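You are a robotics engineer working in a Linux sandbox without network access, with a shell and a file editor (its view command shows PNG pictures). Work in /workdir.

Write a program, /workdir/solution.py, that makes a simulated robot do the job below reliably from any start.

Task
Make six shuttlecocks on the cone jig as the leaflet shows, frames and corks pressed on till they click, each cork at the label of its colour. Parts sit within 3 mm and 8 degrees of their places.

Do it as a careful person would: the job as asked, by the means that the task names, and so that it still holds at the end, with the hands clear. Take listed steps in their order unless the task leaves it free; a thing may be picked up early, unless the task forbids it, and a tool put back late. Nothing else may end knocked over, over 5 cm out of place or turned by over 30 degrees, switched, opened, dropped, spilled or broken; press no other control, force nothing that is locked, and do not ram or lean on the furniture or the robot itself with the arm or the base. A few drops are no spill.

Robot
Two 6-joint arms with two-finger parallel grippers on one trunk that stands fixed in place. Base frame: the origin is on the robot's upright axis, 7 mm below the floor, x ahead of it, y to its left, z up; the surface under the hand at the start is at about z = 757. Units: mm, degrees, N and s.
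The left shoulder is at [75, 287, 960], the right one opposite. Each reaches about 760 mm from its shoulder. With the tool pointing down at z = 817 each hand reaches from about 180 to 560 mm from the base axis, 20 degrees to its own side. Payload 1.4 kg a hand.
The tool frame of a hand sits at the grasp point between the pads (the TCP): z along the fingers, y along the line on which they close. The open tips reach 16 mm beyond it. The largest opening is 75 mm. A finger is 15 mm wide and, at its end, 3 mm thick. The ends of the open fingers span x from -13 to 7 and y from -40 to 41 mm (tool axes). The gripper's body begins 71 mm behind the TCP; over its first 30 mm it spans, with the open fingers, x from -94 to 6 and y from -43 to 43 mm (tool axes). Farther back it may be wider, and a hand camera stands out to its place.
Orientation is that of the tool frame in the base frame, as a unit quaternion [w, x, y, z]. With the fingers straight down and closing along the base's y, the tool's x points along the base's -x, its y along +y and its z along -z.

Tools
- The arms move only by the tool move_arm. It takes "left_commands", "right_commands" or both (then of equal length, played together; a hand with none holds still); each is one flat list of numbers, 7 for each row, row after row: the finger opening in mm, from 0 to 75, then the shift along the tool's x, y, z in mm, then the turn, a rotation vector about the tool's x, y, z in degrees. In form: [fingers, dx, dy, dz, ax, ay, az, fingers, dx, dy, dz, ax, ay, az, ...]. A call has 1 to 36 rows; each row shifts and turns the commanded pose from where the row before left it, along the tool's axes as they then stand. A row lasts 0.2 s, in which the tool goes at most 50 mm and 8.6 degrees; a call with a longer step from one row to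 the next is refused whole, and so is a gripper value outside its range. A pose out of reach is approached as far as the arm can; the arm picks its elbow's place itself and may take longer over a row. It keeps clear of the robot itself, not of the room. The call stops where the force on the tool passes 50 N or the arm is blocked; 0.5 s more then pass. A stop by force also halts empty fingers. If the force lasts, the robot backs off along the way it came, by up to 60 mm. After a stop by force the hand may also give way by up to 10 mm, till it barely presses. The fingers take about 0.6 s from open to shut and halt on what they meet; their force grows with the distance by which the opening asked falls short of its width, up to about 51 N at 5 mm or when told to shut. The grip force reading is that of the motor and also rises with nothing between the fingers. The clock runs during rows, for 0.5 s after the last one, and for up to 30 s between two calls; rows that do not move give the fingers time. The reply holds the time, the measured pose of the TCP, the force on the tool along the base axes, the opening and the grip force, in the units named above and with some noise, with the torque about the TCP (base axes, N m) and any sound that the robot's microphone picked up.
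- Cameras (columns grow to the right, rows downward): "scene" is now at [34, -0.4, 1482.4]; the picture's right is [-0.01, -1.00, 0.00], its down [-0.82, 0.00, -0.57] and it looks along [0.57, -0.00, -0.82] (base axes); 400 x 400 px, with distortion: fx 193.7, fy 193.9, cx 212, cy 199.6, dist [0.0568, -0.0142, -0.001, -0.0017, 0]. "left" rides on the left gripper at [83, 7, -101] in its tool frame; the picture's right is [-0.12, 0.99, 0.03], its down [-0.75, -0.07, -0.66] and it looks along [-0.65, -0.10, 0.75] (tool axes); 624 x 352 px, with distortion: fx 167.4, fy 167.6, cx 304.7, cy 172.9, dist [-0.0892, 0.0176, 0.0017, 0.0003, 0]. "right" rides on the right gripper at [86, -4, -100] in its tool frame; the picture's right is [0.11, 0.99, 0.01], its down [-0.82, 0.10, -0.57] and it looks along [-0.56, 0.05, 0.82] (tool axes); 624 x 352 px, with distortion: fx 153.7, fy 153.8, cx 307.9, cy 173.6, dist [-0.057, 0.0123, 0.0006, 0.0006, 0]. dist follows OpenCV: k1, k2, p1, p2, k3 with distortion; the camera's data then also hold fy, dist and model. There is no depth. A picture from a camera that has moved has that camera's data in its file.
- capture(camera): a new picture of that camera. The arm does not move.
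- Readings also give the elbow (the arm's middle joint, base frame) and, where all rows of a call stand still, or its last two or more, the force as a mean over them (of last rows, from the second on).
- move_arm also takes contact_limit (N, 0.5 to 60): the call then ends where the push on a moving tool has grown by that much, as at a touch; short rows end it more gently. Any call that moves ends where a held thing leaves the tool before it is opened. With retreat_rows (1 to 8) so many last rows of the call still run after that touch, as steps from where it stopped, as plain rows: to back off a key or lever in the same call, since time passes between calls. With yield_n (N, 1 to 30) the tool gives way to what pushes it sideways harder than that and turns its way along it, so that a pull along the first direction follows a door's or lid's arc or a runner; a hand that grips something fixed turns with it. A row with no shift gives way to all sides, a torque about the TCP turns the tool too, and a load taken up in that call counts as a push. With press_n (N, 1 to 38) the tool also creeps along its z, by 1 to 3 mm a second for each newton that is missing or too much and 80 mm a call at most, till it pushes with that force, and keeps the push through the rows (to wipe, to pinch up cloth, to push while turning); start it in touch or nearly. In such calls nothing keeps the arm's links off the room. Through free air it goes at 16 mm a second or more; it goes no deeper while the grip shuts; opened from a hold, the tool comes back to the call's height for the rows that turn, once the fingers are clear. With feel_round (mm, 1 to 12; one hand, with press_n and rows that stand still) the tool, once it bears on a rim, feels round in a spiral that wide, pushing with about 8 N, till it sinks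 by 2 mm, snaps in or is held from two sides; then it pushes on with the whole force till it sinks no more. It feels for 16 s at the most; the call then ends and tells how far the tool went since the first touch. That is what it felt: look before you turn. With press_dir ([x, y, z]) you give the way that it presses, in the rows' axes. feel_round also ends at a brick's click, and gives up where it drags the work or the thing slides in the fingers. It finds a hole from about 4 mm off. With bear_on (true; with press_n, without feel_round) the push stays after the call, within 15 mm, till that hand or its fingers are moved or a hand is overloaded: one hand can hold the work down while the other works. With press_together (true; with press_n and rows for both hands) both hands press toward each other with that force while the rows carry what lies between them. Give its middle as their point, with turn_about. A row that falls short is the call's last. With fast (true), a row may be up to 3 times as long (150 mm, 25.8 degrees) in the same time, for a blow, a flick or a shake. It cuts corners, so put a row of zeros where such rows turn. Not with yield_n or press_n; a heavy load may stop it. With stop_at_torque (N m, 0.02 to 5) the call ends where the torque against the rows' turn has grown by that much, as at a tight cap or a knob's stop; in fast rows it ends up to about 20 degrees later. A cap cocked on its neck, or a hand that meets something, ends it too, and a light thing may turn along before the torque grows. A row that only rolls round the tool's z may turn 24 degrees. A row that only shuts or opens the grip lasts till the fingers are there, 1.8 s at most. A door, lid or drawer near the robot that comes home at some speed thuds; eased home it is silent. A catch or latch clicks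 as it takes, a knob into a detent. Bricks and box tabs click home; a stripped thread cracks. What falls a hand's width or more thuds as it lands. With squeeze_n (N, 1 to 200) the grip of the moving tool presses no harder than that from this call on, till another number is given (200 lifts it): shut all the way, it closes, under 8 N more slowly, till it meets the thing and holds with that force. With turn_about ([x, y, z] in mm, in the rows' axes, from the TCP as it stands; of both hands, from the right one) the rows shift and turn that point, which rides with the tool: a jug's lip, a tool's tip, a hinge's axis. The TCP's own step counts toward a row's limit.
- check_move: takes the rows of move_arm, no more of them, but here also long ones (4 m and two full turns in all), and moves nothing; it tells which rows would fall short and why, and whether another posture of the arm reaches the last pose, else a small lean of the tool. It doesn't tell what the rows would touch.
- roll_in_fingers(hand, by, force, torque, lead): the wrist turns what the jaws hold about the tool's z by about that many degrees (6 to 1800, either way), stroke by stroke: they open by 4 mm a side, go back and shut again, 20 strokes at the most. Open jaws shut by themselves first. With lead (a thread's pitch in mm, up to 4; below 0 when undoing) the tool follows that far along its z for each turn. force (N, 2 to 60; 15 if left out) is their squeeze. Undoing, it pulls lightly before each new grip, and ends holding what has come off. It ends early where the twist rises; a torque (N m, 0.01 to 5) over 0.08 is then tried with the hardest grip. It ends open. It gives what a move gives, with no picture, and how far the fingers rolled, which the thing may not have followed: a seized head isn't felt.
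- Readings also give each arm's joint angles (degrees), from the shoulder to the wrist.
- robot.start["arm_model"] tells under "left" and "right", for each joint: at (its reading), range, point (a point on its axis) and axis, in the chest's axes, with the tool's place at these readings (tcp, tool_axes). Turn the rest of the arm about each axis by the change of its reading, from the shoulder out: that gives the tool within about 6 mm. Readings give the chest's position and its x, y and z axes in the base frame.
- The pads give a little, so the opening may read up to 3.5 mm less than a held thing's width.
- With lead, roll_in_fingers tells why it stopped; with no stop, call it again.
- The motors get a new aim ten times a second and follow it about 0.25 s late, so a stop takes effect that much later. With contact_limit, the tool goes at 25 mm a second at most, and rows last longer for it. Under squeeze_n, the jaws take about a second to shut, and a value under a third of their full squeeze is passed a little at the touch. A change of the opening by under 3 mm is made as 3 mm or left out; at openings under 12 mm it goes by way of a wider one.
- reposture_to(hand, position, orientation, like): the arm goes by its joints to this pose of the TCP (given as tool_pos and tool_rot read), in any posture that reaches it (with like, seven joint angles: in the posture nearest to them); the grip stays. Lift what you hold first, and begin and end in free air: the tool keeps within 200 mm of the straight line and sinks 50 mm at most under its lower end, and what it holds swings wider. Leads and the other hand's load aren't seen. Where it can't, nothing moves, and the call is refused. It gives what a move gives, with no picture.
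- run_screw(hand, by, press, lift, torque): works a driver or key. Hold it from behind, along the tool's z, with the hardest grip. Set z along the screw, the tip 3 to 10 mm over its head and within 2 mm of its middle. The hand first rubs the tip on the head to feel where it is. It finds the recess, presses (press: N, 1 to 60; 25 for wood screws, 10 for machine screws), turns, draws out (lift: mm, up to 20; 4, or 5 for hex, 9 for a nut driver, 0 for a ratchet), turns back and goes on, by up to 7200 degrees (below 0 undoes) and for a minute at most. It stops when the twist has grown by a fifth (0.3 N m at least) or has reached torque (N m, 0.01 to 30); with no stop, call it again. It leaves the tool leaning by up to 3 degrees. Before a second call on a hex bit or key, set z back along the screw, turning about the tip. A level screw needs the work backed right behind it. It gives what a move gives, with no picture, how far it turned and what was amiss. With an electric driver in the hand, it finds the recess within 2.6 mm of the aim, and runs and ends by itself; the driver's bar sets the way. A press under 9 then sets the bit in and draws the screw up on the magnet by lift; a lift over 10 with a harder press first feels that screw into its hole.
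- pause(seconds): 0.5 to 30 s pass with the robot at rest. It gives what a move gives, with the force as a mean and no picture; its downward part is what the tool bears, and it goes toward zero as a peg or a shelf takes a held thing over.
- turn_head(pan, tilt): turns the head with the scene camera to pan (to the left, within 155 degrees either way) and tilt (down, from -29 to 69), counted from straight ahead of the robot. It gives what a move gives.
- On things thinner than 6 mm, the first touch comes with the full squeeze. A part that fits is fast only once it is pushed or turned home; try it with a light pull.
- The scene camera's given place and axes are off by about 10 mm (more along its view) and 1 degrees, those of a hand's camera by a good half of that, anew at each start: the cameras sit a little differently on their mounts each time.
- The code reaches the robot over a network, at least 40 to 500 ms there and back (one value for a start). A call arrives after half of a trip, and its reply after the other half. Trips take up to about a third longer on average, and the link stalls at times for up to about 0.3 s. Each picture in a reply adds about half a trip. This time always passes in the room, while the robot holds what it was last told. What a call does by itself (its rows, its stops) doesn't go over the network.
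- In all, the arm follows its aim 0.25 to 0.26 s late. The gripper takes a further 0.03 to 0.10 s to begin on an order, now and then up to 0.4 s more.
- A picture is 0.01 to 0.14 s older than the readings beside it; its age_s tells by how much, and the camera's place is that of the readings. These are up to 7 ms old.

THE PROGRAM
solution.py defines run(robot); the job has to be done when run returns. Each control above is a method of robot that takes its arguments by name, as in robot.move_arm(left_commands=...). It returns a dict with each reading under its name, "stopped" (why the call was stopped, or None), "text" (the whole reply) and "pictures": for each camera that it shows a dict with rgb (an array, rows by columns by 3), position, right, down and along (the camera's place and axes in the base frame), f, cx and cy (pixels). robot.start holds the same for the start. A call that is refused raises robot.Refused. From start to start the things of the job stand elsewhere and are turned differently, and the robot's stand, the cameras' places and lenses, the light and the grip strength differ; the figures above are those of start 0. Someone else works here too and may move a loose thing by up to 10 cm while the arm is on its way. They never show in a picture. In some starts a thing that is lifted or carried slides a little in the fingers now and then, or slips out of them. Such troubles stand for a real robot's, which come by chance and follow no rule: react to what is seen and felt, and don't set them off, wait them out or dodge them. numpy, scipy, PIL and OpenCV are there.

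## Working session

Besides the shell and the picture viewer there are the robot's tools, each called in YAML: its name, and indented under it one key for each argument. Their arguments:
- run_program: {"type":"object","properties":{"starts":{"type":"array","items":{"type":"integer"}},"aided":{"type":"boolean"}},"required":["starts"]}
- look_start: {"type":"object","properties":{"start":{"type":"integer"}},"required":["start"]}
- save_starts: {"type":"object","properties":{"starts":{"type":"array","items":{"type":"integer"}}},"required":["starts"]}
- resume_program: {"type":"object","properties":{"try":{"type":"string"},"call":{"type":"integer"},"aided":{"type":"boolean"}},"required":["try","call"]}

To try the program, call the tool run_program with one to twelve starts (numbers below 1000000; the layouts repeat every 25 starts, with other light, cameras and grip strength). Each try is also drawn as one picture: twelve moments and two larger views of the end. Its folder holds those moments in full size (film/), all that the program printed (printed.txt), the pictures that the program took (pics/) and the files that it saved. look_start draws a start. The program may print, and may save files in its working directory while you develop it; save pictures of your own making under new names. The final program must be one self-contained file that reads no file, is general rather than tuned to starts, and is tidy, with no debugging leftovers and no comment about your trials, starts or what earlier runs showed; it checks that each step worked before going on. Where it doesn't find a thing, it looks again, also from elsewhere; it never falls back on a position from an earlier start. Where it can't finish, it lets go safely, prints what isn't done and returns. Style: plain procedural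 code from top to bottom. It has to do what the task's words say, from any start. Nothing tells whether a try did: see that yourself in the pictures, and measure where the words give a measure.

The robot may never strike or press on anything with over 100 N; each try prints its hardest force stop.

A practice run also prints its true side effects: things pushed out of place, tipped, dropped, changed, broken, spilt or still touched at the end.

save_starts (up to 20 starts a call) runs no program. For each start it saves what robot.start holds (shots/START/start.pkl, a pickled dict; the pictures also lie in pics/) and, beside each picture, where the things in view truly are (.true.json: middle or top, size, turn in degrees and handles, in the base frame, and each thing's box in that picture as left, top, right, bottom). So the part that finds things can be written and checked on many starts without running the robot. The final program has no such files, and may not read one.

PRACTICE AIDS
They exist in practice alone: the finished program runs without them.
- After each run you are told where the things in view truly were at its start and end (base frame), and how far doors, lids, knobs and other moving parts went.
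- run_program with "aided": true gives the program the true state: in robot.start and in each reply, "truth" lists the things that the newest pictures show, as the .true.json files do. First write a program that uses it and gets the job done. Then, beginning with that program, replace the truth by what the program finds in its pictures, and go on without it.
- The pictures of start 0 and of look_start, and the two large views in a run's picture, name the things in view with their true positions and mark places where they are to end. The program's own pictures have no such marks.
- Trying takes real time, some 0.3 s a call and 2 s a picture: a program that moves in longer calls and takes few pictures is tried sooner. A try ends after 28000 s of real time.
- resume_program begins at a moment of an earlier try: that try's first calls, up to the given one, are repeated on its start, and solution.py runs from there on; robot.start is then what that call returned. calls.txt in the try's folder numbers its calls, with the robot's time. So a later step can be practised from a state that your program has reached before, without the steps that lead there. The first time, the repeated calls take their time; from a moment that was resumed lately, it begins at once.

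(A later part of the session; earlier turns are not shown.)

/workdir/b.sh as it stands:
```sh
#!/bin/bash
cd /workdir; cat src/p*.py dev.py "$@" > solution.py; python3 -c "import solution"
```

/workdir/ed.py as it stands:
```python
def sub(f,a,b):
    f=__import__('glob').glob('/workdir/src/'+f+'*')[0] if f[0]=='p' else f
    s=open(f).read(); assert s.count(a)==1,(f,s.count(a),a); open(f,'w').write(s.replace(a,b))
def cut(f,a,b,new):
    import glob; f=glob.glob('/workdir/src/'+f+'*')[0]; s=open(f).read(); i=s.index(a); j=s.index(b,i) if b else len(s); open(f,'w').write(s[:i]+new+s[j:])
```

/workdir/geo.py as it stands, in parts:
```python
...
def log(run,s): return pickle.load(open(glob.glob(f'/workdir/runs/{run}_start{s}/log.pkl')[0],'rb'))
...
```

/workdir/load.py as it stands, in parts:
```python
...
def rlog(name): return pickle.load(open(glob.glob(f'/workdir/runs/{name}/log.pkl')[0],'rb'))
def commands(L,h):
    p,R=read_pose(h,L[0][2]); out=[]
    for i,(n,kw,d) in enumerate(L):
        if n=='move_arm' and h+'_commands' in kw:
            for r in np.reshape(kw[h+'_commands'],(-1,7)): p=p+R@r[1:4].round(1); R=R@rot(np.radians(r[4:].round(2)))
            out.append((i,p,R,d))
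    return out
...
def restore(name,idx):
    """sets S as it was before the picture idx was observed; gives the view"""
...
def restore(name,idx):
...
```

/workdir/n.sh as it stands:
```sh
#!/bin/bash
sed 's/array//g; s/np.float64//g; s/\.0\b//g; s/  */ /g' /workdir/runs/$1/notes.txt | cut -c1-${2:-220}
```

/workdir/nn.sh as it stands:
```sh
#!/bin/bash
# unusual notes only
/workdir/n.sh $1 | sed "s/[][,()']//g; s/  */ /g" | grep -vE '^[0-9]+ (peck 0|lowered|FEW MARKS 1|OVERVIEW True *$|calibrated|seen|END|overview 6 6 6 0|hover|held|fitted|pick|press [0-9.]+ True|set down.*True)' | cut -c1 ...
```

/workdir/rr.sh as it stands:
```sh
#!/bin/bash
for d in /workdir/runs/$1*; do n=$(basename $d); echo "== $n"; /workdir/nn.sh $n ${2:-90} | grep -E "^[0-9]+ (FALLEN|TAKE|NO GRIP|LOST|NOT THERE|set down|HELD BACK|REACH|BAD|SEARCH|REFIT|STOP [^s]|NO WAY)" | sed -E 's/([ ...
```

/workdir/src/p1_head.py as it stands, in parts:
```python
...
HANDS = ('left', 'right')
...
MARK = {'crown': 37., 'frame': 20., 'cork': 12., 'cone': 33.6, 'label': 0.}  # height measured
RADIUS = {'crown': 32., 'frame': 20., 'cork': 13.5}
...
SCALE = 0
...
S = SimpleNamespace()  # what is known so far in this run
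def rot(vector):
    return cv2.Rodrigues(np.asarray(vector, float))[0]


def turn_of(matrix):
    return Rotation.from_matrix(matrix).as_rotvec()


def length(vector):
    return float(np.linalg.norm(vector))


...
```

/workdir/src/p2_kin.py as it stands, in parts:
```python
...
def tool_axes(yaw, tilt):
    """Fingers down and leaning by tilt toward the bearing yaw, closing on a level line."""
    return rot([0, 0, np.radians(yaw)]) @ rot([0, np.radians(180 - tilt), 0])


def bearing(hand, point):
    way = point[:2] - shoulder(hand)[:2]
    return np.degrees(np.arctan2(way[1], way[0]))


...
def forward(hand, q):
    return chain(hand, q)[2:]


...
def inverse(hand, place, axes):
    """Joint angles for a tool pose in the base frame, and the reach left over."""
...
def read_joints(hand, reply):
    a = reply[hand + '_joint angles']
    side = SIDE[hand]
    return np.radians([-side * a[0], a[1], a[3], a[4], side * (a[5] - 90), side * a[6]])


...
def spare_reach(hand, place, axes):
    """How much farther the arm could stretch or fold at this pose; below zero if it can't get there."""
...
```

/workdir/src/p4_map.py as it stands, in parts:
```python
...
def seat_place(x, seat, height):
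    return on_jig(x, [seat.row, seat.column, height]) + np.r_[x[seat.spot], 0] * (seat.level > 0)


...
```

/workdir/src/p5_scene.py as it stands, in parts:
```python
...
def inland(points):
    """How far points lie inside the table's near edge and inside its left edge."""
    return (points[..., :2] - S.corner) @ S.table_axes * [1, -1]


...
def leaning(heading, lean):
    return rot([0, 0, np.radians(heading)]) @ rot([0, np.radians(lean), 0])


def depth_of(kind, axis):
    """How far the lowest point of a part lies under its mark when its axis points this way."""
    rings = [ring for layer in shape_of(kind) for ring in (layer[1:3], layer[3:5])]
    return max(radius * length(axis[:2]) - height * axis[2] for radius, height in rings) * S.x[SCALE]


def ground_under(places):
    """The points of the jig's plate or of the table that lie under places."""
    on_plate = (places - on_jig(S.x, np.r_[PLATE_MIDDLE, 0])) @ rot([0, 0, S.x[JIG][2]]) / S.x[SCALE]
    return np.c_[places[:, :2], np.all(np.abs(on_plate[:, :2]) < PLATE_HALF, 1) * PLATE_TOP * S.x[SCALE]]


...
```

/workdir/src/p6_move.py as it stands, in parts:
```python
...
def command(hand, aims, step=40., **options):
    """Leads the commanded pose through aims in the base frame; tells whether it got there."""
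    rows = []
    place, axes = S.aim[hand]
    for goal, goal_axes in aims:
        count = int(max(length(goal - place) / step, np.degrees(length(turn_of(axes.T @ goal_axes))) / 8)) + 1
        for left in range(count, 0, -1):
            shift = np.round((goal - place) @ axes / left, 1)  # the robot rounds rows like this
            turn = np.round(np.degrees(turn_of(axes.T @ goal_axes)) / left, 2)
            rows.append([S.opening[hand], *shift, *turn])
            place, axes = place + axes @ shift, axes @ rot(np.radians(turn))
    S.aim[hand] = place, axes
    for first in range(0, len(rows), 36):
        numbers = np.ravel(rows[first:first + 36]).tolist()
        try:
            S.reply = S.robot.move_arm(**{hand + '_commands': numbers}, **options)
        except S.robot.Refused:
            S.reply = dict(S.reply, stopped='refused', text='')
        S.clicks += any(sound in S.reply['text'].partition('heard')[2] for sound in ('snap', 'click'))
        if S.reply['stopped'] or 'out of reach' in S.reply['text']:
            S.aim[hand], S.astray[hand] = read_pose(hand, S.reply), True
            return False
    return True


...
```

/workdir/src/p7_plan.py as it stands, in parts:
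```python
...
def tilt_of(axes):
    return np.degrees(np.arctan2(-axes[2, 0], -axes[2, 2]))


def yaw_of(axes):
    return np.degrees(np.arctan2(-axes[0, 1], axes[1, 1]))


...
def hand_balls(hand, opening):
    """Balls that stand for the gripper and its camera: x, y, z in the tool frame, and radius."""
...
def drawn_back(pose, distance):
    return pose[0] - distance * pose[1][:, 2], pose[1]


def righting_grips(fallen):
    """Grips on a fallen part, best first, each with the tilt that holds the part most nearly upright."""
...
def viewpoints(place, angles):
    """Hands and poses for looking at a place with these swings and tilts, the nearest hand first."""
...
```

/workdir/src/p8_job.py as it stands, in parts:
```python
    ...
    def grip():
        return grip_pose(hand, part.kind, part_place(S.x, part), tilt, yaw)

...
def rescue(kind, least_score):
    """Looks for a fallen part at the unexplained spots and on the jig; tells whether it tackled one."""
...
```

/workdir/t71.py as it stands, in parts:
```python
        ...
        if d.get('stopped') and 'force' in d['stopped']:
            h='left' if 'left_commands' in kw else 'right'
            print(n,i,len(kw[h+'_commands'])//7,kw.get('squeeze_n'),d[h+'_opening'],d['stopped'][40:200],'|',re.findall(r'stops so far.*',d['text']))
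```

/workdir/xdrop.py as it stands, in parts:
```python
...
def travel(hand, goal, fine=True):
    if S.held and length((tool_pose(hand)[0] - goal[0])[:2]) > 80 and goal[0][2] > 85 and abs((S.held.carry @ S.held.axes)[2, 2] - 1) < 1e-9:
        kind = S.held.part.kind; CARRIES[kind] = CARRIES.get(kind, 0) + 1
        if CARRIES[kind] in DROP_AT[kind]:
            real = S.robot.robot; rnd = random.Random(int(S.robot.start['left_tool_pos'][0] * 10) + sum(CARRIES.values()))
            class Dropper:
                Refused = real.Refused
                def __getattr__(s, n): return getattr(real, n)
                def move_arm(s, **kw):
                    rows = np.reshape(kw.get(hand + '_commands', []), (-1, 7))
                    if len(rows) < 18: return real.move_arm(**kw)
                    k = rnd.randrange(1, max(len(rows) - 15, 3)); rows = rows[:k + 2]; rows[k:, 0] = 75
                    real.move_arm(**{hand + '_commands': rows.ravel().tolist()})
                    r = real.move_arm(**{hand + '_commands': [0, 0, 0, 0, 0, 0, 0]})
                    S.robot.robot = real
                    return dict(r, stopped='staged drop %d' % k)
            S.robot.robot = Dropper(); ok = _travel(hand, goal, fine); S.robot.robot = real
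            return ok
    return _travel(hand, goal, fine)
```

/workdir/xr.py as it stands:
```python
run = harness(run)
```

run_program:
  starts: [337,341,342,343,344,345,346,347]
  aided: true

```text
start 337: the program ran to its end; ended at 3541 s after 1356 calls; force stops 0; side effects: none; picture: runs/039_start337/film.png
truly, at the start (base frame, mm): feather crown middle [414.0, 243.0, 768.0], turned -161.0 degrees; feather crown middle [294.0, 144.0, 768.0], turned 63.0 degrees; feather crown middle [305.0, 333.0, 768.0], turned -126.0 degrees; feather crown middle [658.0, 326.0, 768.0], turned -31.0 degrees; feather crown middle [538.0, 284.0, 768.0], turned -24.0 degrees; feather crown middle [654.0, -297.0, 768.0], turned 160.0 degrees; nylon frame middle [305.0, -67.0, 769.0], turned -127.0 degrees; green-striped cork middle [272.0, -237.0, 760.0], turned -64.0 degrees; nylon frame middle [291.0, -186.0, 769.0], turned 86.0 degrees; green-striped cork middle [420.0, -356.0, 760.0], turned -57.0 degrees; nylon frame middle [527.0, 367.0, 769.0], turned -16.0 degrees; blue-striped cork middle [419.0, -445.0, 760.0], turned 65.0 degrees; nylon frame middle [472.0, -254.0, 769.0], turned 167.0 degrees; blue-striped cork middle [269.0, -288.0, 760.0], turned -49.0 degrees; nylon frame middle [567.0, -73.0, 769.0], turned 128.0 degrees; red-striped cork middle [315.0, -454.0, 760.0], turned 121.0 degrees
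truly, at the end (base frame, mm): feather crown middle [418.0, 128.0, 782.0], turned -178.0 degrees; feather crown middle [485.0, -63.0, 782.0], turned 29.0 degrees; feather crown middle [409.0, 38.0, 782.0], turned -166.0 degrees; feather crown middle [494.0, 29.0, 782.0], turned -67.0 degrees; feather crown middle [503.0, 120.0, 782.0], turned -36.0 degrees; feather crown middle [495.0, -207.0, 775.0], turned -86.0 degrees; nylon frame middle [418.0, 128.0, 817.0], turned -7.0 degrees; green-striped cork middle [503.0, 120.0, 842.0], turned -19.0 degrees; nylon frame middle [485.0, -63.0, 817.0], turned 90.0 degrees; green-striped cork middle [418.0, -353.0, 760.0], turned -56.0 degrees; nylon frame middle [503.0, 120.0, 817.0], turned -44.0 degrees; blue-striped cork middle [494.0, 29.0, 842.0], turned 125.0 degrees; nylon frame middle [409.0, 38.0, 817.0], turned -159.0 degrees; blue-striped cork middle [475.0, -14.0, 772.0], turned -166.0 degrees; nylon frame middle [494.0, 29.0, 817.0], turned 142.0 degrees; red-striped cork middle [485.0, -63.0, 842.0], turned 180.0 degrees
Not done: the near cone at the green label lacks its cork.
Not done: the near cone at the blue label lacks its cork.
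Not done: the near cone at the red label lacks its crown, frame, cork.

start 341: the program ran to its end; ended at 1934 s after 844 calls; force stops 0; side effects: none; picture: runs/039_start341/film.png
truly, at the start (base frame, mm): feather crown middle [596.0, 364.0, 765.0], turned -52.0 degrees; feather crown middle [373.0, 318.0, 765.0], turned -57.0 degrees; feather crown middle [380.0, 12.0, 765.0], turned 149.0 degrees; feather crown middle [396.0, -279.0, 765.0], turned 107.0 degrees; feather crown middle [615.0, 262.0, 765.0], turned 79.0 degrees; feather crown middle [760.0, 268.0, 765.0], turned 128.0 degrees; nylon frame middle [369.0, -117.0, 765.0], turned -78.0 degrees; green-striped cork middle [439.0, -376.0, 756.0], turned -108.0 degrees; nylon frame middle [498.0, 226.0, 765.0], turned 24.0 degrees; green-striped cork middle [326.0, -451.0, 756.0], turned 6.0 degrees; nylon frame middle [565.0, -170.0, 765.0], turned -86.0 degrees; blue-striped cork middle [671.0, -347.0, 756.0], turned 4.0 degrees; nylon frame middle [509.0, -181.0, 765.0], turned -27.0 degrees; blue-striped cork middle [554.0, -466.0, 756.0], turned 159.0 degrees; nylon frame middle [479.0, -264.0, 765.0], turned -73.0 degrees; red-striped cork middle [326.0, -277.0, 756.0], turned -173.0 degrees
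truly, at the end (base frame, mm): feather crown middle [589.0, 106.0, 779.0], turned -58.0 degrees; feather crown middle [501.0, 111.0, 779.0], turned -82.0 degrees; feather crown middle [576.0, -80.0, 779.0], turned 126.0 degrees; feather crown middle [489.0, -74.0, 779.0], turned 129.0 degrees; feather crown middle [583.0, 13.0, 779.0], turned 25.0 degrees; feather crown middle [496.0, 19.0, 779.0], turned 95.0 degrees; nylon frame middle [583.0, 13.0, 814.0], turned 124.0 degrees; green-striped cork middle [501.0, 111.0, 840.0], turned -13.0 degrees; nylon frame middle [501.0, 111.0, 814.0], turned 10.0 degrees; green-striped cork middle [589.0, 106.0, 840.0], turned 113.0 degrees; nylon frame middle [589.0, 106.0, 814.0], turned -27.0 degrees; blue-striped cork middle [583.0, 13.0, 840.0], turned 38.0 degrees; nylon frame middle [496.0, 19.0, 814.0], turned -4.0 degrees; blue-striped cork middle [496.0, 19.0, 840.0], turned -160.0 degrees; nylon frame middle [489.0, -74.0, 814.0], turned -48.0 degrees; red-striped cork middle [489.0, -74.0, 840.0], turned -151.0 degrees

start 342: the program ran to its end; ended at 2647 s after 1067 calls; force stops 0; side effects: batch frame was dropped, not set down; picture: runs/039_start342/film.png
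truly, at the start (base frame, mm): feather crown middle [584.0, 373.0, 779.0], turned -56.0 degrees; feather crown middle [409.0, 388.0, 779.0], turned -66.0 degrees; feather crown middle [497.0, -238.0, 779.0], turned -157.0 degrees; feather crown middle [554.0, 250.0, 779.0], turned -106.0 degrees; feather crown middle [687.0, 306.0, 779.0], turned 106.0 degrees; feather crown middle [418.0, 255.0, 779.0], turned -143.0 degrees; nylon frame middle [362.0, -110.0, 779.0], turned 101.0 degrees; green-striped cork middle [522.0, -353.0, 770.0], turned -113.0 degrees; nylon frame middle [390.0, 91.0, 779.0], turned -65.0 degrees; green-striped cork middle [587.0, -361.0, 770.0], turned -25.0 degrees; nylon frame middle [494.0, -156.0, 779.0], turned -93.0 degrees; blue-striped cork middle [427.0, -295.0, 770.0], turned -10.0 degrees; nylon frame middle [417.0, -214.0, 779.0], turned -32.0 degrees; blue-striped cork middle [316.0, -157.0, 770.0], turned 78.0 degrees; nylon frame middle [643.0, -207.0, 779.0], turned 123.0 degrees; red-striped cork middle [481.0, -329.0, 770.0], turned 136.0 degrees
truly, at the end (base frame, mm): feather crown middle [615.0, 142.0, 795.0], turned -75.0 degrees; feather crown middle [518.0, 153.0, 795.0], turned -90.0 degrees; feather crown middle [593.0, -62.0, 795.0], turned -140.0 degrees; feather crown middle [508.0, 51.0, 795.0], turned -129.0 degrees; feather crown middle [604.0, 40.0, 795.0], turned 66.0 degrees; feather crown middle [496.0, -52.0, 795.0], turned -175.0 degrees; nylon frame middle [615.0, 142.0, 834.0], turned 144.0 degrees; green-striped cork middle [518.0, 153.0, 863.0], turned -31.0 degrees; nylon frame middle [568.0, 115.0, 787.0], turned -115.0 degrees; green-striped cork middle [615.0, 142.0, 863.0], turned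 62.0 degrees; nylon frame middle [496.0, -52.0, 834.0], turned -81.0 degrees; blue-striped cork middle [427.0, -295.0, 770.0], turned -10.0 degrees; nylon frame middle [604.0, 40.0, 834.0], turned -4.0 degrees; blue-striped cork middle [604.0, 40.0, 863.0], turned 114.0 degrees; nylon frame middle [518.0, 153.0, 834.0], turned -38.0 degrees; red-striped cork middle [496.0, -52.0, 863.0], turned -31.0 degrees
Not done: the near cone at the blue label lacks its frame, cork.

start 343: the program ran to its end; ended at 2929 s after 1221 calls; force stops 0; side effects: none; picture: runs/039_start343/film.png
truly, at the start (base frame, mm): feather crown middle [592.0, -169.0, 777.0], turned -169.0 degrees; feather crown middle [495.0, 383.0, 777.0], turned -54.0 degrees; feather crown middle [367.0, -147.0, 777.0], turned -129.0 degrees; feather crown middle [563.0, 267.0, 777.0], turned 132.0 degrees; feather crown middle [687.0, 84.0, 777.0], turned 169.0 degrees; feather crown middle [697.0, 333.0, 777.0], turned -10.0 degrees; nylon frame middle [363.0, 229.0, 778.0], turned 165.0 degrees; green-striped cork middle [663.0, -190.0, 768.0], turned -20.0 degrees; nylon frame middle [380.0, -239.0, 778.0], turned -108.0 degrees; green-striped cork middle [424.0, -410.0, 768.0], turned 40.0 degrees; nylon frame middle [334.0, -10.0, 778.0], turned -106.0 degrees; blue-striped cork middle [475.0, -323.0, 768.0], turned -3.0 degrees; nylon frame middle [459.0, -120.0, 778.0], turned -34.0 degrees; blue-striped cork middle [332.0, -282.0, 768.0], turned -38.0 degrees; nylon frame middle [360.0, 76.0, 778.0], turned -19.0 degrees; red-striped cork middle [391.0, -311.0, 768.0], turned 119.0 degrees
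truly, at the end (base frame, mm): feather crown middle [586.0, -46.0, 793.0], turned -158.0 degrees; feather crown middle [496.0, 62.0, 793.0], turned -106.0 degrees; feather crown middle [601.0, 157.0, 793.0], turned -112.0 degrees; feather crown middle [504.0, 165.0, 793.0], turned 108.0 degrees; feather crown middle [593.0, 55.0, 793.0], turned 120.0 degrees; feather crown middle [489.0, -40.0, 793.0], turned -55.0 degrees; nylon frame middle [504.0, 165.0, 832.0], turned 159.0 degrees; green-striped cork middle [504.0, 165.0, 861.0], turned 45.0 degrees; nylon frame middle [380.0, -239.0, 778.0], turned -108.0 degrees; green-striped cork middle [601.0, 157.0, 861.0], turned 136.0 degrees; nylon frame middle [496.0, 62.0, 832.0], turned -85.0 degrees; blue-striped cork middle [475.0, -323.0, 768.0], turned -3.0 degrees; nylon frame middle [459.0, -120.0, 778.0], turned -34.0 degrees; blue-striped cork middle [332.0, -282.0, 768.0], turned -38.0 degrees; nylon frame middle [601.0, 157.0, 832.0], turned 1.0 degrees; red-striped cork middle [391.0, -311.0, 768.0], turned 119.0 degrees
Not done: the far cone at the blue label lacks its frame, cork.
Not done: the far cone at the red label lacks its frame, cork.
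Not done: the near cone at the blue label lacks its cork.
Not done: the near cone at the red label lacks its frame, cork.

start 344: the program ran to its end; ended at 2013 s after 868 calls; force stops 0; side effects: none; picture: runs/039_start344/film.png
truly, at the start (base frame, mm): feather crown middle [347.0, 135.0, 781.0], turned 136.0 degrees; feather crown middle [286.0, 444.0, 781.0], turned 16.0 degrees; feather crown middle [447.0, 326.0, 781.0], turned 13.0 degrees; feather crown middle [335.0, 275.0, 781.0], turned 157.0 degrees; feather crown middle [565.0, 335.0, 781.0], turned 17.0 degrees; feather crown middle [646.0, 428.0, 781.0], turned -127.0 degrees; nylon frame middle [377.0, -87.0, 781.0], turned -57.0 degrees; green-striped cork middle [754.0, -156.0, 772.0], turned 155.0 degrees; nylon frame middle [356.0, -148.0, 781.0], turned 163.0 degrees; green-striped cork middle [578.0, -229.0, 772.0], turned -69.0 degrees; nylon frame middle [459.0, -83.0, 781.0], turned 137.0 degrees; blue-striped cork middle [491.0, -339.0, 772.0], turned 150.0 degrees; nylon frame middle [434.0, -179.0, 781.0], turned -98.0 degrees; blue-striped cork middle [728.0, -223.0, 772.0], turned -44.0 degrees; nylon frame middle [535.0, -80.0, 781.0], turned -157.0 degrees; red-striped cork middle [410.0, -249.0, 772.0], turned 157.0 degrees
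truly, at the end (base frame, mm): feather crown middle [544.0, 218.0, 796.0], turned 151.0 degrees; feather crown middle [458.0, 111.0, 796.0], turned -14.0 degrees; feather crown middle [449.0, 210.0, 796.0], turned -7.0 degrees; feather crown middle [552.0, 119.0, 796.0], turned 147.0 degrees; feather crown middle [562.0, 20.0, 796.0], turned -17.0 degrees; feather crown middle [467.0, 11.0, 796.0], turned -135.0 degrees; nylon frame middle [544.0, 218.0, 834.0], turned -17.0 degrees; green-striped cork middle [544.0, 218.0, 862.0], turned -129.0 degrees; nylon frame middle [552.0, 119.0, 834.0], turned -158.0 degrees; green-striped cork middle [449.0, 210.0, 862.0], turned 6.0 degrees; nylon frame middle [458.0, 111.0, 834.0], turned 156.0 degrees; blue-striped cork middle [552.0, 119.0, 862.0], turned -136.0 degrees; nylon frame middle [467.0, 11.0, 834.0], turned -56.0 degrees; blue-striped cork middle [458.0, 111.0, 862.0], turned 21.0 degrees; nylon frame middle [562.0, 20.0, 834.0], turned -149.0 degrees; red-striped cork middle [467.0, 11.0, 862.0], turned 167.0 degrees

start 345: the program ran to its end; ended at 1787 s after 737 calls; force stops 0; side effects: none; picture: runs/039_start345/film.png
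truly, at the start (base frame, mm): feather crown middle [644.0, 323.0, 764.0], turned 120.0 degrees; feather crown middle [382.0, 142.0, 764.0], turned -77.0 degrees; feather crown middle [369.0, -172.0, 764.0], turned -29.0 degrees; feather crown middle [449.0, -202.0, 764.0], turned -134.0 degrees; feather crown middle [662.0, 216.0, 764.0], turned 33.0 degrees; feather crown middle [495.0, 245.0, 764.0], turned 35.0 degrees; nylon frame middle [376.0, -93.0, 764.0], turned -27.0 degrees; green-striped cork middle [356.0, -318.0, 755.0], turned 92.0 degrees; nylon frame middle [399.0, 41.0, 764.0], turned 152.0 degrees; green-striped cork middle [423.0, -267.0, 755.0], turned 153.0 degrees; nylon frame middle [501.0, -157.0, 764.0], turned 99.0 degrees; blue-striped cork middle [667.0, -300.0, 755.0], turned 47.0 degrees; nylon frame middle [476.0, 394.0, 764.0], turned 75.0 degrees; blue-striped cork middle [366.0, -427.0, 755.0], turned 50.0 degrees; nylon frame middle [581.0, -155.0, 764.0], turned 17.0 degrees; red-striped cork middle [519.0, -461.0, 755.0], turned 152.0 degrees
truly, at the end (base frame, mm): feather crown middle [630.0, 127.0, 779.0], turned 99.0 degrees; feather crown middle [525.0, 39.0, 779.0], turned -86.0 degrees; feather crown middle [514.0, -61.0, 779.0], turned -24.0 degrees; feather crown middle [607.0, -71.0, 779.0], turned -125.0 degrees; feather crown middle [618.0, 29.0, 779.0], turned 22.0 degrees; feather crown middle [536.0, 137.0, 779.0], turned 24.0 degrees; nylon frame middle [514.0, -61.0, 817.0], turned -32.0 degrees; green-striped cork middle [536.0, 137.0, 845.0], turned 167.0 degrees; nylon frame middle [630.0, 127.0, 817.0], turned -177.0 degrees; green-striped cork middle [630.0, 127.0, 845.0], turned -139.0 degrees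; nylon frame middle [618.0, 29.0, 817.0], turned 117.0 degrees; blue-striped cork middle [618.0, 29.0, 845.0], turned 114.0 degrees; nylon frame middle [536.0, 137.0, 817.0], turned 57.0 degrees; blue-striped cork middle [525.0, 39.0, 845.0], turned 110.0 degrees; nylon frame middle [607.0, -71.0, 817.0], turned 24.0 degrees; red-striped cork middle [607.0, -71.0, 845.0], turned -164.0 degrees

start 346: the program ran to its end; ended at 2494 s after 1010 calls; force stops 0; side effects: none; picture: runs/039_start346/film.png
truly, at the start (base frame, mm): feather crown middle [387.0, 321.0, 774.0], turned 1.0 degrees; feather crown middle [273.0, 408.0, 774.0], turned 53.0 degrees; feather crown middle [253.0, 13.0, 774.0], turned 167.0 degrees; feather crown middle [568.0, 256.0, 774.0], turned 50.0 degrees; feather crown middle [560.0, -203.0, 774.0], turned 135.0 degrees; feather crown middle [412.0, -241.0, 774.0], turned -74.0 degrees; nylon frame middle [309.0, -166.0, 774.0], turned -70.0 degrees; green-striped cork middle [600.0, -283.0, 765.0], turned -49.0 degrees; nylon frame middle [333.0, -248.0, 774.0], turned -16.0 degrees; green-striped cork middle [391.0, -327.0, 765.0], turned 124.0 degrees; nylon frame middle [369.0, -175.0, 774.0], turned -21.0 degrees; blue-striped cork middle [443.0, -308.0, 765.0], turned 5.0 degrees; nylon frame middle [515.0, 396.0, 774.0], turned 69.0 degrees; blue-striped cork middle [499.0, -368.0, 765.0], turned -127.0 degrees; nylon frame middle [481.0, -166.0, 774.0], turned 41.0 degrees; red-striped cork middle [274.0, -383.0, 765.0], turned -75.0 degrees
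truly, at the end (base frame, mm): feather crown middle [490.0, 37.0, 790.0], turned -37.0 degrees; feather crown middle [394.0, 138.0, 790.0], turned -69.0 degrees; feather crown middle [490.0, -64.0, 790.0], turned 136.0 degrees; feather crown middle [489.0, 139.0, 790.0], turned 58.0 degrees; feather crown middle [393.0, -64.0, 790.0], turned -123.0 degrees; feather crown middle [393.0, 37.0, 790.0], turned -50.0 degrees; nylon frame middle [393.0, -64.0, 828.0], turned -65.0 degrees; green-striped cork middle [489.0, 139.0, 856.0], turned 37.0 degrees; nylon frame middle [490.0, -64.0, 828.0], turned 1.0 degrees; green-striped cork middle [394.0, 138.0, 856.0], turned -180.0 degrees; nylon frame middle [394.0, 138.0, 828.0], turned 30.0 degrees; blue-striped cork middle [490.0, 37.0, 856.0], turned 43.0 degrees; nylon frame middle [489.0, 139.0, 828.0], turned 61.0 degrees; blue-striped cork middle [393.0, 37.0, 856.0], turned -74.0 degrees; nylon frame middle [393.0, 37.0, 828.0], turned 66.0 degrees; red-striped cork middle [490.0, -64.0, 856.0], turned 2.0 degrees

start 347: the program ran to its end; ended at 4449 s after 1504 calls; force stops 1, the hardest at 63 N; side effects: none; picture: runs/039_start347/film.png
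truly, at the start (base frame, mm): feather crown middle [352.0, 278.0, 775.0], turned -99.0 degrees; feather crown middle [358.0, -49.0, 775.0], turned -67.0 degrees; feather crown middle [344.0, -233.0, 775.0], turned 17.0 degrees; feather crown middle [514.0, 369.0, 775.0], turned -10.0 degrees; feather crown middle [342.0, 149.0, 775.0], turned 119.0 degrees; feather crown middle [405.0, -165.0, 775.0], turned -134.0 degrees; nylon frame middle [403.0, 380.0, 775.0], turned 85.0 degrees; green-striped cork middle [494.0, -457.0, 766.0], turned -94.0 degrees; nylon frame middle [508.0, 223.0, 775.0], turned -87.0 degrees; green-striped cork middle [430.0, -347.0, 766.0], turned 10.0 degrees; nylon frame middle [700.0, 265.0, 775.0], turned -63.0 degrees; blue-striped cork middle [404.0, -269.0, 766.0], turned 137.0 degrees; nylon frame middle [493.0, -154.0, 775.0], turned -7.0 degrees; blue-striped cork middle [562.0, -277.0, 766.0], turned 53.0 degrees; nylon frame middle [558.0, -178.0, 775.0], turned 3.0 degrees; red-striped cork middle [647.0, -325.0, 766.0], turned -23.0 degrees
truly, at the end (base frame, mm): feather crown middle [484.0, 135.0, 789.0], turned -117.0 degrees; feather crown middle [479.0, 38.0, 789.0], turned -162.0 degrees; feather crown middle [472.0, -61.0, 789.0], turned 32.0 degrees; feather crown middle [570.0, 32.0, 789.0], turned -49.0 degrees; feather crown middle [577.0, 129.0, 789.0], turned 130.0 degrees; feather crown middle [564.0, -67.0, 789.0], turned -141.0 degrees; nylon frame middle [577.0, 129.0, 827.0], turned 56.0 degrees; green-striped cork middle [494.0, -457.0, 766.0], turned -94.0 degrees; nylon frame middle [606.0, 387.0, 770.0], turned 13.0 degrees; green-striped cork middle [577.0, 129.0, 854.0], turned 95.0 degrees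; nylon frame middle [570.0, 32.0, 827.0], turned -87.0 degrees; blue-striped cork middle [570.0, 32.0, 854.0], turned -160.0 degrees; nylon frame middle [564.0, -67.0, 827.0], turned 0.0 degrees; blue-striped cork middle [479.0, 38.0, 854.0], turned 91.0 degrees; nylon frame middle [472.0, -61.0, 827.0], turned 19.0 degrees; red-striped cork middle [564.0, -67.0, 854.0], turned 4.0 degrees
Not done: the near cone at the green label lacks its frame, cork.
```

```bash
cd /workdir && ./nn.sh 039_start343 80 | sed -E 's/([0-9]{2,})\.[0-9]*/\1/g' | grep -v 'peck [0-9]' | head -70 | paste -sd';' | sed 's/  */ /g'
```

```text
106 HELD UNFIT 0.49 0. -0.4 0.3;127 STOP staged drop 11;127 LOST crown staged drop 11;135 overview 3 6 6 0;144 FALLEN? crown 0.56 551 147 38 47 79 -38;157 TAKE right 49 5.54 0.46 52 14 3.2 4.7 -8.6;162 overview 3 6 6 0;171 FALLEN? crown 0.66 554 119 19 8.4 4.3 -99;181 TAKE left 44 2.70 0.06 -36 66 5. -1.2 -1.2;186 SLID 2.50;191 set down 480 280 33 False;194 overview 4 6 6 0;197 NOT THERE crown 486 308;200 overview 3 6 6 1;209 FALLEN? crown 0.62 468 317 25 -20 91 -35;217 TAKE left 26 -79 -0.01 -36 43 -1.4 0.2 -2.3;222 SLID 2.50;230 overview 4 6 6 0;348 STOP staged drop 9;348 LOST frame staged drop 9;357 SEEN 45 -95 1 None 1;360 overview 0 5 6 0;364 NOT THERE frame 651 -312;367 overview 0 4 6 1;376 FALLEN? frame 0.80 647 -307 17 -2.8 97 -23;378 REACH;379 REACH;380 REACH;381 REACH;382 REACH;383 REACH;384 REACH;384 NO GRIP;385 REACH;386 REACH;387 REACH;396 FALLEN? frame 0.20 666 64 18 -21 -94 -23;399 REACH;400 REACH;401 REACH;403 REACH;404 REACH;405 REACH;407 REACH;408 REACH;409 REACH;410 FALLEN? frame -0.00 397 -150 21 0. 0. 100;411 REACH;412 REACH;413 REACH;414 overview 0 4 3 0;415 REACH;416 REACH;417 REACH;418 REACH;419 REACH;420 REACH;421 REACH;422 REACH;423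 REACH;472 REACH;473 REACH;474 REACH;475 REACH;476 REACH;477 REACH;478 REACH;479 REACH;480 REACH;481 REACH
```

```bash
cd /workdir && ./rr.sh 039_start337 80 50; ./rr.sh 039_start342 80 26;  ./rr.sh 039_start347 80 50
```

```text
== 039_start337
127 LOST crown staged drop 8;254 LOST frame staged drop 5;278 FALLEN? frame 0.40 376 6.6 26 -23 93 -25;287 FALLEN frame 0.71 375 5.8 25 -21 93 -27;295 TAKE left 54 -31 0.25 -36 25 1.9 -1.4 -0.3;383 LOST frame staged drop 5;400 FALLEN? frame 0.24 390 126 28 98 -9. -17;411 FALLEN? frame 0.21 382 26 23 94 -6.5 -32;468 NOT THERE frame 491 -326;480 FALLEN? frame 0.69 478 -322 14 -7.3 95 -29 ;488 TAKE right -38 95 0.01 52 25 -1. -1.7 -2.4;659 LOST cork staged drop 12;676 FALLEN? cork 0.36 469 -8.5 25 0. 0. 100;687 FALLEN cork 0.44 470 -5.5 27 0. 0. 100;700 TAKE left -3.64 -112 0.09 -4 22 11 -18 7.7;703 REACH;704 REACH;705 REACH;706 REACH;707 REACH;708 REACH;709 REACH;710 REACH;712 REACH;714 REACH;715 REACH;716 REACH;718 REACH;719 REACH;720 REACH;722 REACH;723 REACH;724 REACH;726 REACH;727 REACH;728 REACH;729 FALLEN? cork 0.44 438 -29 19 0. 0. 100;730 REACH;731 REACH;732 REACH;734 REACH;739 REACH;744 REACH;745 FALLEN cork 0.56 444 -20 25 0. 0. 100;749 REACH;753 REACH;758 REACH;759 REACH;760 REACH;760 NO GRIP
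== 039_start342
94 LOST crown staged drop 14;106 REFIT crown;234 LOST frame staged drop 4;246 NOT THERE cork 691 -85;259 FALLEN? frame 0.78 683 -88 18 97 -4.1 -22;269 TAKE right 45 -24 0.25 52 29 3.1 0.5 -0.9;349 LOST frame staged drop 6;365 FALLEN? frame 0.55 574 79 30 87 43 -23;374 FALLEN frame 0.61 574 79 29 84 46 -24;374 NO GRIP;385 FALLEN? frame 0.33 574 78 29 85 44 -25;396 FALLEN frame 0.61 575 79 29 84 46 -25;396 NO GRIP;402 NOT THERE frame 352 -11;414 FALLEN? frame 0.90 353 -7.4 17 66 70 -24;424 TAKE left 44 -89 -0.01 -36 27 -1.2 0.7 -2.1;447 FALLEN? frame 0.56 572 79 29 85 45 -27;456 FALLEN frame 0.60 573 78 30 84 45 -26;456 NO GRIP;467 FALLEN? frame 0.34 574 76 28 87 41 -25;478 FALLEN frame 0.61 573 77 29 85 44 -26;478 NO GRIP;536 SEARCH frame;551 FALLEN? frame 0.56 573 79 30 85 44 -27;560 FALLEN frame 0.61 573 78 30 84 46 -25;560 NO GRIP
== 039_start347
29 NOT THERE cork 225 -676;94 LOST crown staged drop 8;105 NOT THERE cork 231 -658;117 FALLEN? crown 0.10 186 -646 23 54 80 -23;128 FALLEN? crown 0.39 542 -6.9 17 7.5 -1.6 -99;140 FALLEN crown 0.61 542 -7.9 18 6.2 3.7 -99;147 TAKE right 34 59 -0.06 -36 63 0.8 -0.9 -1.4;157 set down 320 -60 34 False;164 NOT THERE cork 226 -681;239 NOT THERE crown 328 -68;251 FALLEN? crown 0.77 324 -89 22 14 -92 -35;259 TAKE right -42 -119 -0.01 52 42 -2.5 0. -2.1;332 LOST frame staged drop 2;425 LOST frame staged drop 4;486 NOT THERE frame 610 406;489 FALLEN? frame -0.00 566 362 20 0. 0. 100;498 FALLEN? frame 0.22 441 67 25 97 -8.9 -22;509 FALLEN? frame 0.25 631 -135 21 -52 12 -84;512 SEARCH frame;520 NOT THERE crown 600 400;523 FALLEN? frame -0.00 556 356 20 0. 0. 100;532 FALLEN? frame 0.22 633 51 17 -32 -93 -13 ;541 FALLEN frame 0.40 680 42 19 -0.5 94 -32;541 NO GRIP;553 FALLEN? frame 0.24 635 -131 20 -53 9.8 -84;562 FALLEN frame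 0.40 674 -93 34 23 -68 69;572 TAKE right 25 -37 0.64 52 0.00 2. -0.2 -20 ;577 FALLEN? frame -0.00 556 356 20 0. 0. 100;586 FALLEN? frame 0.22 633 52 17 -29 -94 -13;595 FALLEN frame 0.24 681 46 23 -40 -62 -66;607 FALLEN? frame 0.23 403 31 25 -98 3.4 -19;618 FALLEN frame 0.30 429 61 20 -21 95 -21;625 TAKE left 50 -46 0.00 -36 0.00 0.6 -0.2 -2.1;630 FALLEN? frame -0.00 556 356 20 0. 0. 100;639 FALLEN? frame 0.21 632 54 16 -32 -92 -18;648 FALLEN frame 0.23 681 51 21 -41 -60 -67;660 FALLEN? frame 0.22 404 35 18 -99 3.6 -13;671 FALLEN frame 0.31 428 55 24 -25 -96 -12;682 TAKE left -37 -70 0.26 52 0.00 0.6 -1. -2.6;687 FALLEN? frame -0.00 556 356 20 0. 0. 100;696 FALLEN? frame 0.21 631 55 18 -30 -94 -14;705 FALLEN frame 0.23 681 49 23 -40 -62 -66;717 FALLEN? frame 0.23 404 35 18 -98 2.8 -14;728 FALLEN frame 0.30 428 55 22 -23 -96 -10;741 TAKE right 53 31 -0.26 -36 0.00 0.8 2.2 -2.5;746 FALLEN? frame -0.00 556 356 20 0. 0. 100;755 FALLEN? frame 0.21 632 46 17 -2.2 -93 -35;764 FALLEN frame 0.28 696 55 19 -5.7 93 -33;764 NO GRIP;776 FALLEN? frame 0.23 404 34 18 -98 2.6 -14
```

```bash
cd /workdir && cat > t89.py <<'E'
import builtins; builtins.say=print
from load import *
for run,rng in (('039_start343',[375,377,378,379,380,385,413,480]),('039_start337',[686,688,689,690,691,693,700,702,703,704,712,760])):
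    L=rlog(run)
    for i in rng:
        n,kw,d=L[i]
        if n!='move_arm': continue
        h='left' if 'left_commands' in kw else 'right'
        t=d['text']; k=t.find('out of reach')
        print(i,h[0],len(kw[h+'_commands'])//7,np.round(d[h+'_joint angles']).astype(int),np.round(d[h+'_tool_pos']).astype(int),t[max(k-80,0):k+260].replace('\n',' ') if k>0 and i in (378,379,703,712) else '')
E
python3 t89.py; python3 - <<'E'
import pickle,glob
L=pickle.load(open('/workdir/runs/039_start343/log.pkl','rb'))
m=L[0][2]['arm_model']['right']; print([j['range'] for j in m['joints']] if 'joints' in m else m.keys())
E
```

```text
375 r 24 [ -5  58   0  40  53  68 -36] [ 640 -314  905] 
377 r 2 [ -5  58   0  40  53  68 -36] [ 640 -313  905] 
378 r 36 [ 19  55   0  49  88 154 100] [ 535 -276  928]  0.0, 48.9, 88.2, 154.4, 100.2] right_elbow: [284.0, -223.0, 1110.8] right hand out of reach, approached as far as the arm can: row 24 (row 24: joint 4 at its end (1 is at the shoulder); short by 19.0 mm and 5.0 degrees) right joints allow a turn about the tool's z of: [10.0, -10.0] chest position: [0.1, -0.0, 960.0] chest axes: [[1.0, 0.
379 r 36 [ 20  52   0  55  87 157 102] [ 525 -279  935]  0.0, 54.9, 87.2, 157.0, 102.1] right_elbow: [274.0, -224.1, 1123.0] right hand out of reach, approached as far as the arm can: row 1 (row 1: joint 4 at its end (1 is at the shoulder); short by 11.0 mm and 3.0 degrees) right joints allow a turn about the tool's z of: [10.0, -10.0] chest position: [0.1, -0.0, 960.0] chest axes: [[1.0, 0.0,
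380 r 8 [ 21  50   0  60  87 160 105] [ 516 -280  939] 
385 r 36 [ 22  45   0  70  88 165 112] [ 495 -288  949] 
413 r 28 [ 23  41   0  78  88 170 116] [ 479 -296  957] 
480 r 36 [ 23  40   0  79  86 170 114] [ 479 -296  957] 
686 r 24 [ 37  52   0  45  68  80 -32] [459   6 906] 
688 r 2 [ 37  52   0  45  68  80 -32] [460   6 907] 
689 r 21 [-27 -22   0 104  71  88   0] [ 264 -398 1066] 
690 l 2 [ -4 -26   0 107  75  94  -1] [ 252  325 1057] 
691 l 36 [  43   56    0   58   66   96 -109] [468  -3 832] 
700 l 3 [  43   58    0   62   54   94 -109] [478 -23 798] 
702 l 11 [  44   55    0   56   63   94 -109] [477 -22 847] 
703 l 9 [  36   53    0   50   83   71 -118] [433   4 874] .4, 0.0, 50.1, 83.3, 70.7, -117.5] left_elbow: [247.0, 163.0, 1118.0] left hand out of reach, approached as far as the arm can: row 4 (row 4: joint 6 at its end (1 is at the shoulder); short by 8.0 mm and 4.0 degrees) right_tool_pos: [264.0, -397.9, 1065.5] right_tool_rot: [0.233, 0.218, 0.947, -0.043] right_contact_force: [1.2, 0.3, 0.2]
704 l 36 [  36   53    0   50   84   70 -118] [431   5 876] 
712 l 16 [  35   51    0   52   88   64 -118] [408  12 888] .9, 0.0, 52.4, 88.0, 64.4, -117.7] left_elbow: [243.9, 171.2, 1127.0] left hand out of reach, approached as far as the arm can: row 2 (row 2: joint 4, 6 at its end (1 is at the shoulder); short by 10.0 mm and 0.0 degrees) right_tool_pos: [264.0, -397.9, 1065.5] right_tool_rot: [0.233, 0.218, 0.947, -0.043] right_contact_force: [0.8, 0.7, 
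760 l 36 [  33   41    0   68   88   53 -118] [356  28 911] 
dict_keys(['at', 'range', 'point', 'axis', 'slides', 'tcp', 'tool_axes'])
```

```bash
cd /workdir && ./n.sh 039_start337 | awk -F'[][]' '$2>=127 && $2<=240' | grep -E 'fitted|overview|SEEN|seen' | cut -c1-60 | paste -sd';';  ./n.sh 039_start337 | grep -E 'SEEN|TAKE' | tail -12 | cut -c1-60| paste -sd';'; ./n.sh 039_start347 | grep -B3 'STOP' | grep -v staged | tail -5 | cut -c1-100; python3 - <<'E'
import pickle,glob
L=pickle.load(open('/workdir/runs/039_start343/log.pkl','rb'))
print(L[0][2]['arm_model']['right']['range'])
E
```

```text
[130] seen 45.00 0.00 0 [0];[135] overview [4, 6, 6] 0;[155] fitted crown 45.00 0.00;[156] seen 45.00 0.00 1 [1];[174] fitted crown -45.00 95.00;[175] seen -45.00 95.00 1 [1];[193] fitted crown -45.00 0.00;[194] seen -45.00 0.00 1 [1];[212] fitted crown -45.00 -95.00;[213] seen -45.00 -95.00 1 [1];[239] fitted frame 45.00 -95.00;[240] seen 45.00 -95.00 2 [2]
[828] SEEN -45.00 95.00 2 [None, None, None];[864] SEEN -45.00 95.00 2 [None, None, None];[900] SEEN -45.00 95.00 2 [None, None, None];[937] SEEN -45.00 -95.00 3 [None, 0, 0];[975] TAKE right 44.93 -24.02 -0.48 52 45.90 [ 6.8 4.2 -1. ];[1037] TAKE right -3.40 0.25 -0.00 52 40.90 [-1.1 -0.9 -1.7];[1093] TAKE right 34.73 -1.90 -0.69 20 0.00 [ 1.7 1.2 -12.5];[1125] TAKE right 20.08 20.56 -0.74 20 0.00 [ 1. 1. -4.3];[1156] TAKE right 34.18 2.78 -0.68 20 0.00 [ 0.1 0.1 -1.9];[1187] TAKE right 34.95 2.46 -0.69 20 0.00 [ 0.2 -0.3 -2. ];[1220] TAKE right 20.40 21.99 -0.73 20 0.00 [ 1.6 -0.9 -3.2];[1254] TAKE right 26.40 -5.98 -0.22 -36 0.00 [-1.4 -3.9 -1.7
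--
[1263] FALLEN? frame -0.00 [548.5 362. 20.6] [ 0. 0. 100.]
[1272] FALLEN? frame 0.21 [439.1 65.9 26.9] [ 96.9 -1.6 -24.7]
[1281] FALLEN frame 0.30 [428.8 55.1 23. ] [-23.8 -96.7 -9. ]
[1293] STOP stopped in row 1 (right hand): the force on the tool passed its limit 
[[-148.0, 173.0], [-88.0, 118.0], [0.0, 0.0], [2.0, 175.0], [-88.0, 88.0], [2.0, 178.0], [-118.0, 118.0]]
```

```bash
cd /workdir && cat > e17.py <<'E'
from ed import sub, cut
sub('p1', "JOINT_LIMITS = np.radians([140, 113, 156, 84, 80, 110])\n", "JOINT_LIMITS = np.radians([140, 113, 156, 84, 80, 110])  # for poses at which work is done\nJOINT_ENDS = np.radians([146, 116, 172, 87, 86, 116])\n")
cut('p6', "def command(hand", "    S.aim[hand] = place, axes", '''def steps_through(start, aims, step):
    """Poses on straight lines through aims, no more than a row of a move apart."""
    poses = [start]
    for goal, goal_axes in aims:
        place, axes = poses[-1]
        turn = turn_of(axes.T @ goal_axes)
        count = int(max(length(goal - place) / step, np.degrees(length(turn)) / 8)) + 1
        poses += [(place + share * (goal - place), axes @ rot(share * turn))
                  for share in np.arange(1, count + 1) / count]
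    return poses[1:]


def within_range(hand, pose):
    """The pose, or what is left of it where a joint comes to its end."""
    q = inverse(hand, *pose)[0]
    return pose if np.all(np.abs(q) < JOINT_ENDS) else forward(hand, np.clip(q, -JOINT_ENDS, JOINT_ENDS))


def command(hand, aims, step=40., **options):
    """Leads the commanded pose through aims in the base frame; tells whether it got there."""
    aims = [within_range(hand, pose) for pose in steps_through(S.aim[hand], aims, step)]
    rows, (place, axes) = [], S.aim[hand]
    for goal, goal_axes in steps_through(S.aim[hand], aims, step):
        shift = np.round((goal - place) @ axes, 1)  # the robot rounds rows like this
        turn = np.round(np.degrees(turn_of(axes.T @ goal_axes)), 2)
        rows.append([S.opening[hand], *shift, *turn])
        place, axes = place + axes @ shift, axes @ rot(np.radians(turn))
''')
cut('p1', "# Parts that have fallen:", "\n# Outline of the two", '''# Parts that have fallen: the leans at which they come to rest, each with a step for its headings,
# and the heights at which they can be gripped, each with their width there.
LEANS = ((0, 360), (20, 45), (40, 24), (106, 15), (145, 24), (180, 360))
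WAISTS = {'crown': ((35., 42.), (20., 60.)), 'frame': ((34., 26.), (12., 39.)), 'cork': ((11., 26.),)}
''')
cut('p7', "def righting_grips(", "def off_wall", '''def grips_at(fallen, height, width):
    """Grips round a fallen part at a height, each with the tilt that holds the part most nearly upright."""
    (x, y, z), grips = fallen.axes[:, 2], []
    axes = leaning(np.degrees(np.arctan2(y, x)), np.degrees(np.arctan2(np.hypot(x, y), z)))
    waist = fallen.place + (height - MARK[fallen.kind]) * S.x[SCALE] * axes[:, 2]
    waist[2] = max(waist[2], ground_under(waist[None])[0, 2] + 12)
    below = [seat for seat in S.seats if length((seat_place(S.x, seat, 0.) - waist)[:2]) < 25]
    for hand, spin, slant, gap in product(HANDS, range(0, 360, 15), range(-180, 180, 8), (16, 7)):
        turn, tilt = axes @ tool_axes(spin, slant), int(np.clip(slant, -36, 52))
        pose = drawn_back((waist, turn), 9.)
        swing = abs((yaw_of(turn) - bearing(hand, waist) + 180) % 360 - 180)
        if turn[2, 2] > -.5 or swing > 105:
            continue
        opening = min((2 * RADIUS[fallen.kind] if abs(slant) > 110 else width) * S.x[SCALE] + gap, 75.)
        spare = min(spare_reach(hand, *drawn_back(pose, way)) for way in (0, 40))
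        room = min(pose[0][2] - hand_depth(hand, turn, opening),
                   *(clearance(hand, drawn_back(pose, way), opening, below) for way in (0, 20, 40)))
        if spare > 4 and room > -2:
            cost = (abs(slant - tilt) / 4 + (abs(slant - 16) + swing) / 30 + 8 * abs(turn[2, 1]) - gap / 2 - height / 3
                    + .7 * max(10 - room, 0) + 2 * max(3 - room, 0) + .25 * max(26 - spare, 0))
            grips.append(SimpleNamespace(hand=hand, pose=pose, opening=opening, tilt=tilt, cost=cost))
    return grips


''')
sub('p7', '''def clearance(hand''', '''def hand_depth(hand, axes, opening):
    """How far the hand reaches under its TCP."""
    balls = hand_balls(hand, opening)
    return (balls[:, 3] - balls[:, :3] @ axes[2]).max()


def clearance(hand''')
sub('p8', "    for grip in righting_grips(fallen)[:3]:\n", "    grips = [grip for height, width in WAISTS[kind] for grip in grips_at(fallen, height, width)]\n    for grip in sorted(grips, key=lambda grip: grip.cost)[:3]:\n")
sub('p8', '''                axis = S.held.carry @ S.held.axes[:, 2]
                rise = depth_of(kind, axis) - MARK[kind] * S.x[SCALE] * axis[2]
''', '''                axis = S.held.carry @ S.held.axes[:, 2]
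                rise = max(depth_of(kind, axis) - MARK[kind] * S.x[SCALE] * axis[2],
                           hand_depth(grip.hand, S.held.carry, grip.opening) + S.held.carry[2] @ S.held.foot)
''')
sub('p8', "def rescue(kind, least_score):", "def rescue(kind):")
sub('p8', "fallen.score > .7 * least_score and", "fallen.score > .3 and")
sub('p8', "fallen.score > least_score and", "fallen.score > .44 and")
sub('p8', "rescue(kind, .28 if searches else .42), True", "rescue(kind), True")
sub('p8', '''    sights = []
    for hand, pose in viewpoints(np.r_[place[:2], 120.], ((-35, 14), (0, 0), (35, 14)))[:3]:
''', '''    sights, over = [], np.array([min(place[0], 300 + place[0] / 2), place[1] - max(110 - inland(place)[1], 0), 120.])
    for hand, pose in viewpoints(over, ((-35, 14), (0, 0), (35, 14)))[:3]:
''')
E
python3 e17.py && ./b.sh xdrop.py xr.py; awk 'length>120' src/p*.py | grep -v 'say('; cat > t90.py <<'E'
import builtins; builtins.say=print
from load import *
import time
restore('039_start347',486)
for place in ([610,406,0],[700,380,0],[260,400,0],[250,0,0],[700,-450,0],[720,100,0],[300,-600,0]):
    place=np.array(place,float); over=np.array([min(place[0], 300 + place[0] / 2), place[1] - max(110 - inland(place)[1], 0), 120.])
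    print(place,[(h[0],round(tilt_of(p[1]))) for h,p in viewpoints(over, ((-35, 14), (0, 0), (35, 14)))])
restore('039_start342',374)
f=SimpleNamespace(kind='frame',place=np.array([574,79,29.]),axes=leaning(29,104)); t=time.time()
G=sorted([g for h,w in WAISTS['frame'] for g in grips_at(f,h,w)],key=lambda g:g.cost); print(time.time()-t,[(g.hand,g.tilt,round(g.opening),round(g.cost)) for g in G[:3]])
E
python3 t90.py
```

```text
[610. 406.   0.] [('l', 26), ('l', 24), ('l', 26)]
[700. 380.   0.] [('l', 35), ('l', 33), ('l', 35)]
[260. 400.   0.] [('l', 14), ('l', 0), ('l', 14), ('r', 50), ('r', 45), ('r', 50)]
[250.   0.   0.] [('l', 14), ('l', 0), ('l', 14), ('r', 14), ('r', 0), ('r', 14)]
[ 700. -450.    0.] [('r', 38), ('r', 36), ('r', 38)]
[720. 100.   0.] [('l', 41), ('l', 39), ('l', 41), ('r', 51)]
[ 300. -600.    0.] [('r', 14), ('r', 0), ('r', 14)]
1.842918872833252 []
```

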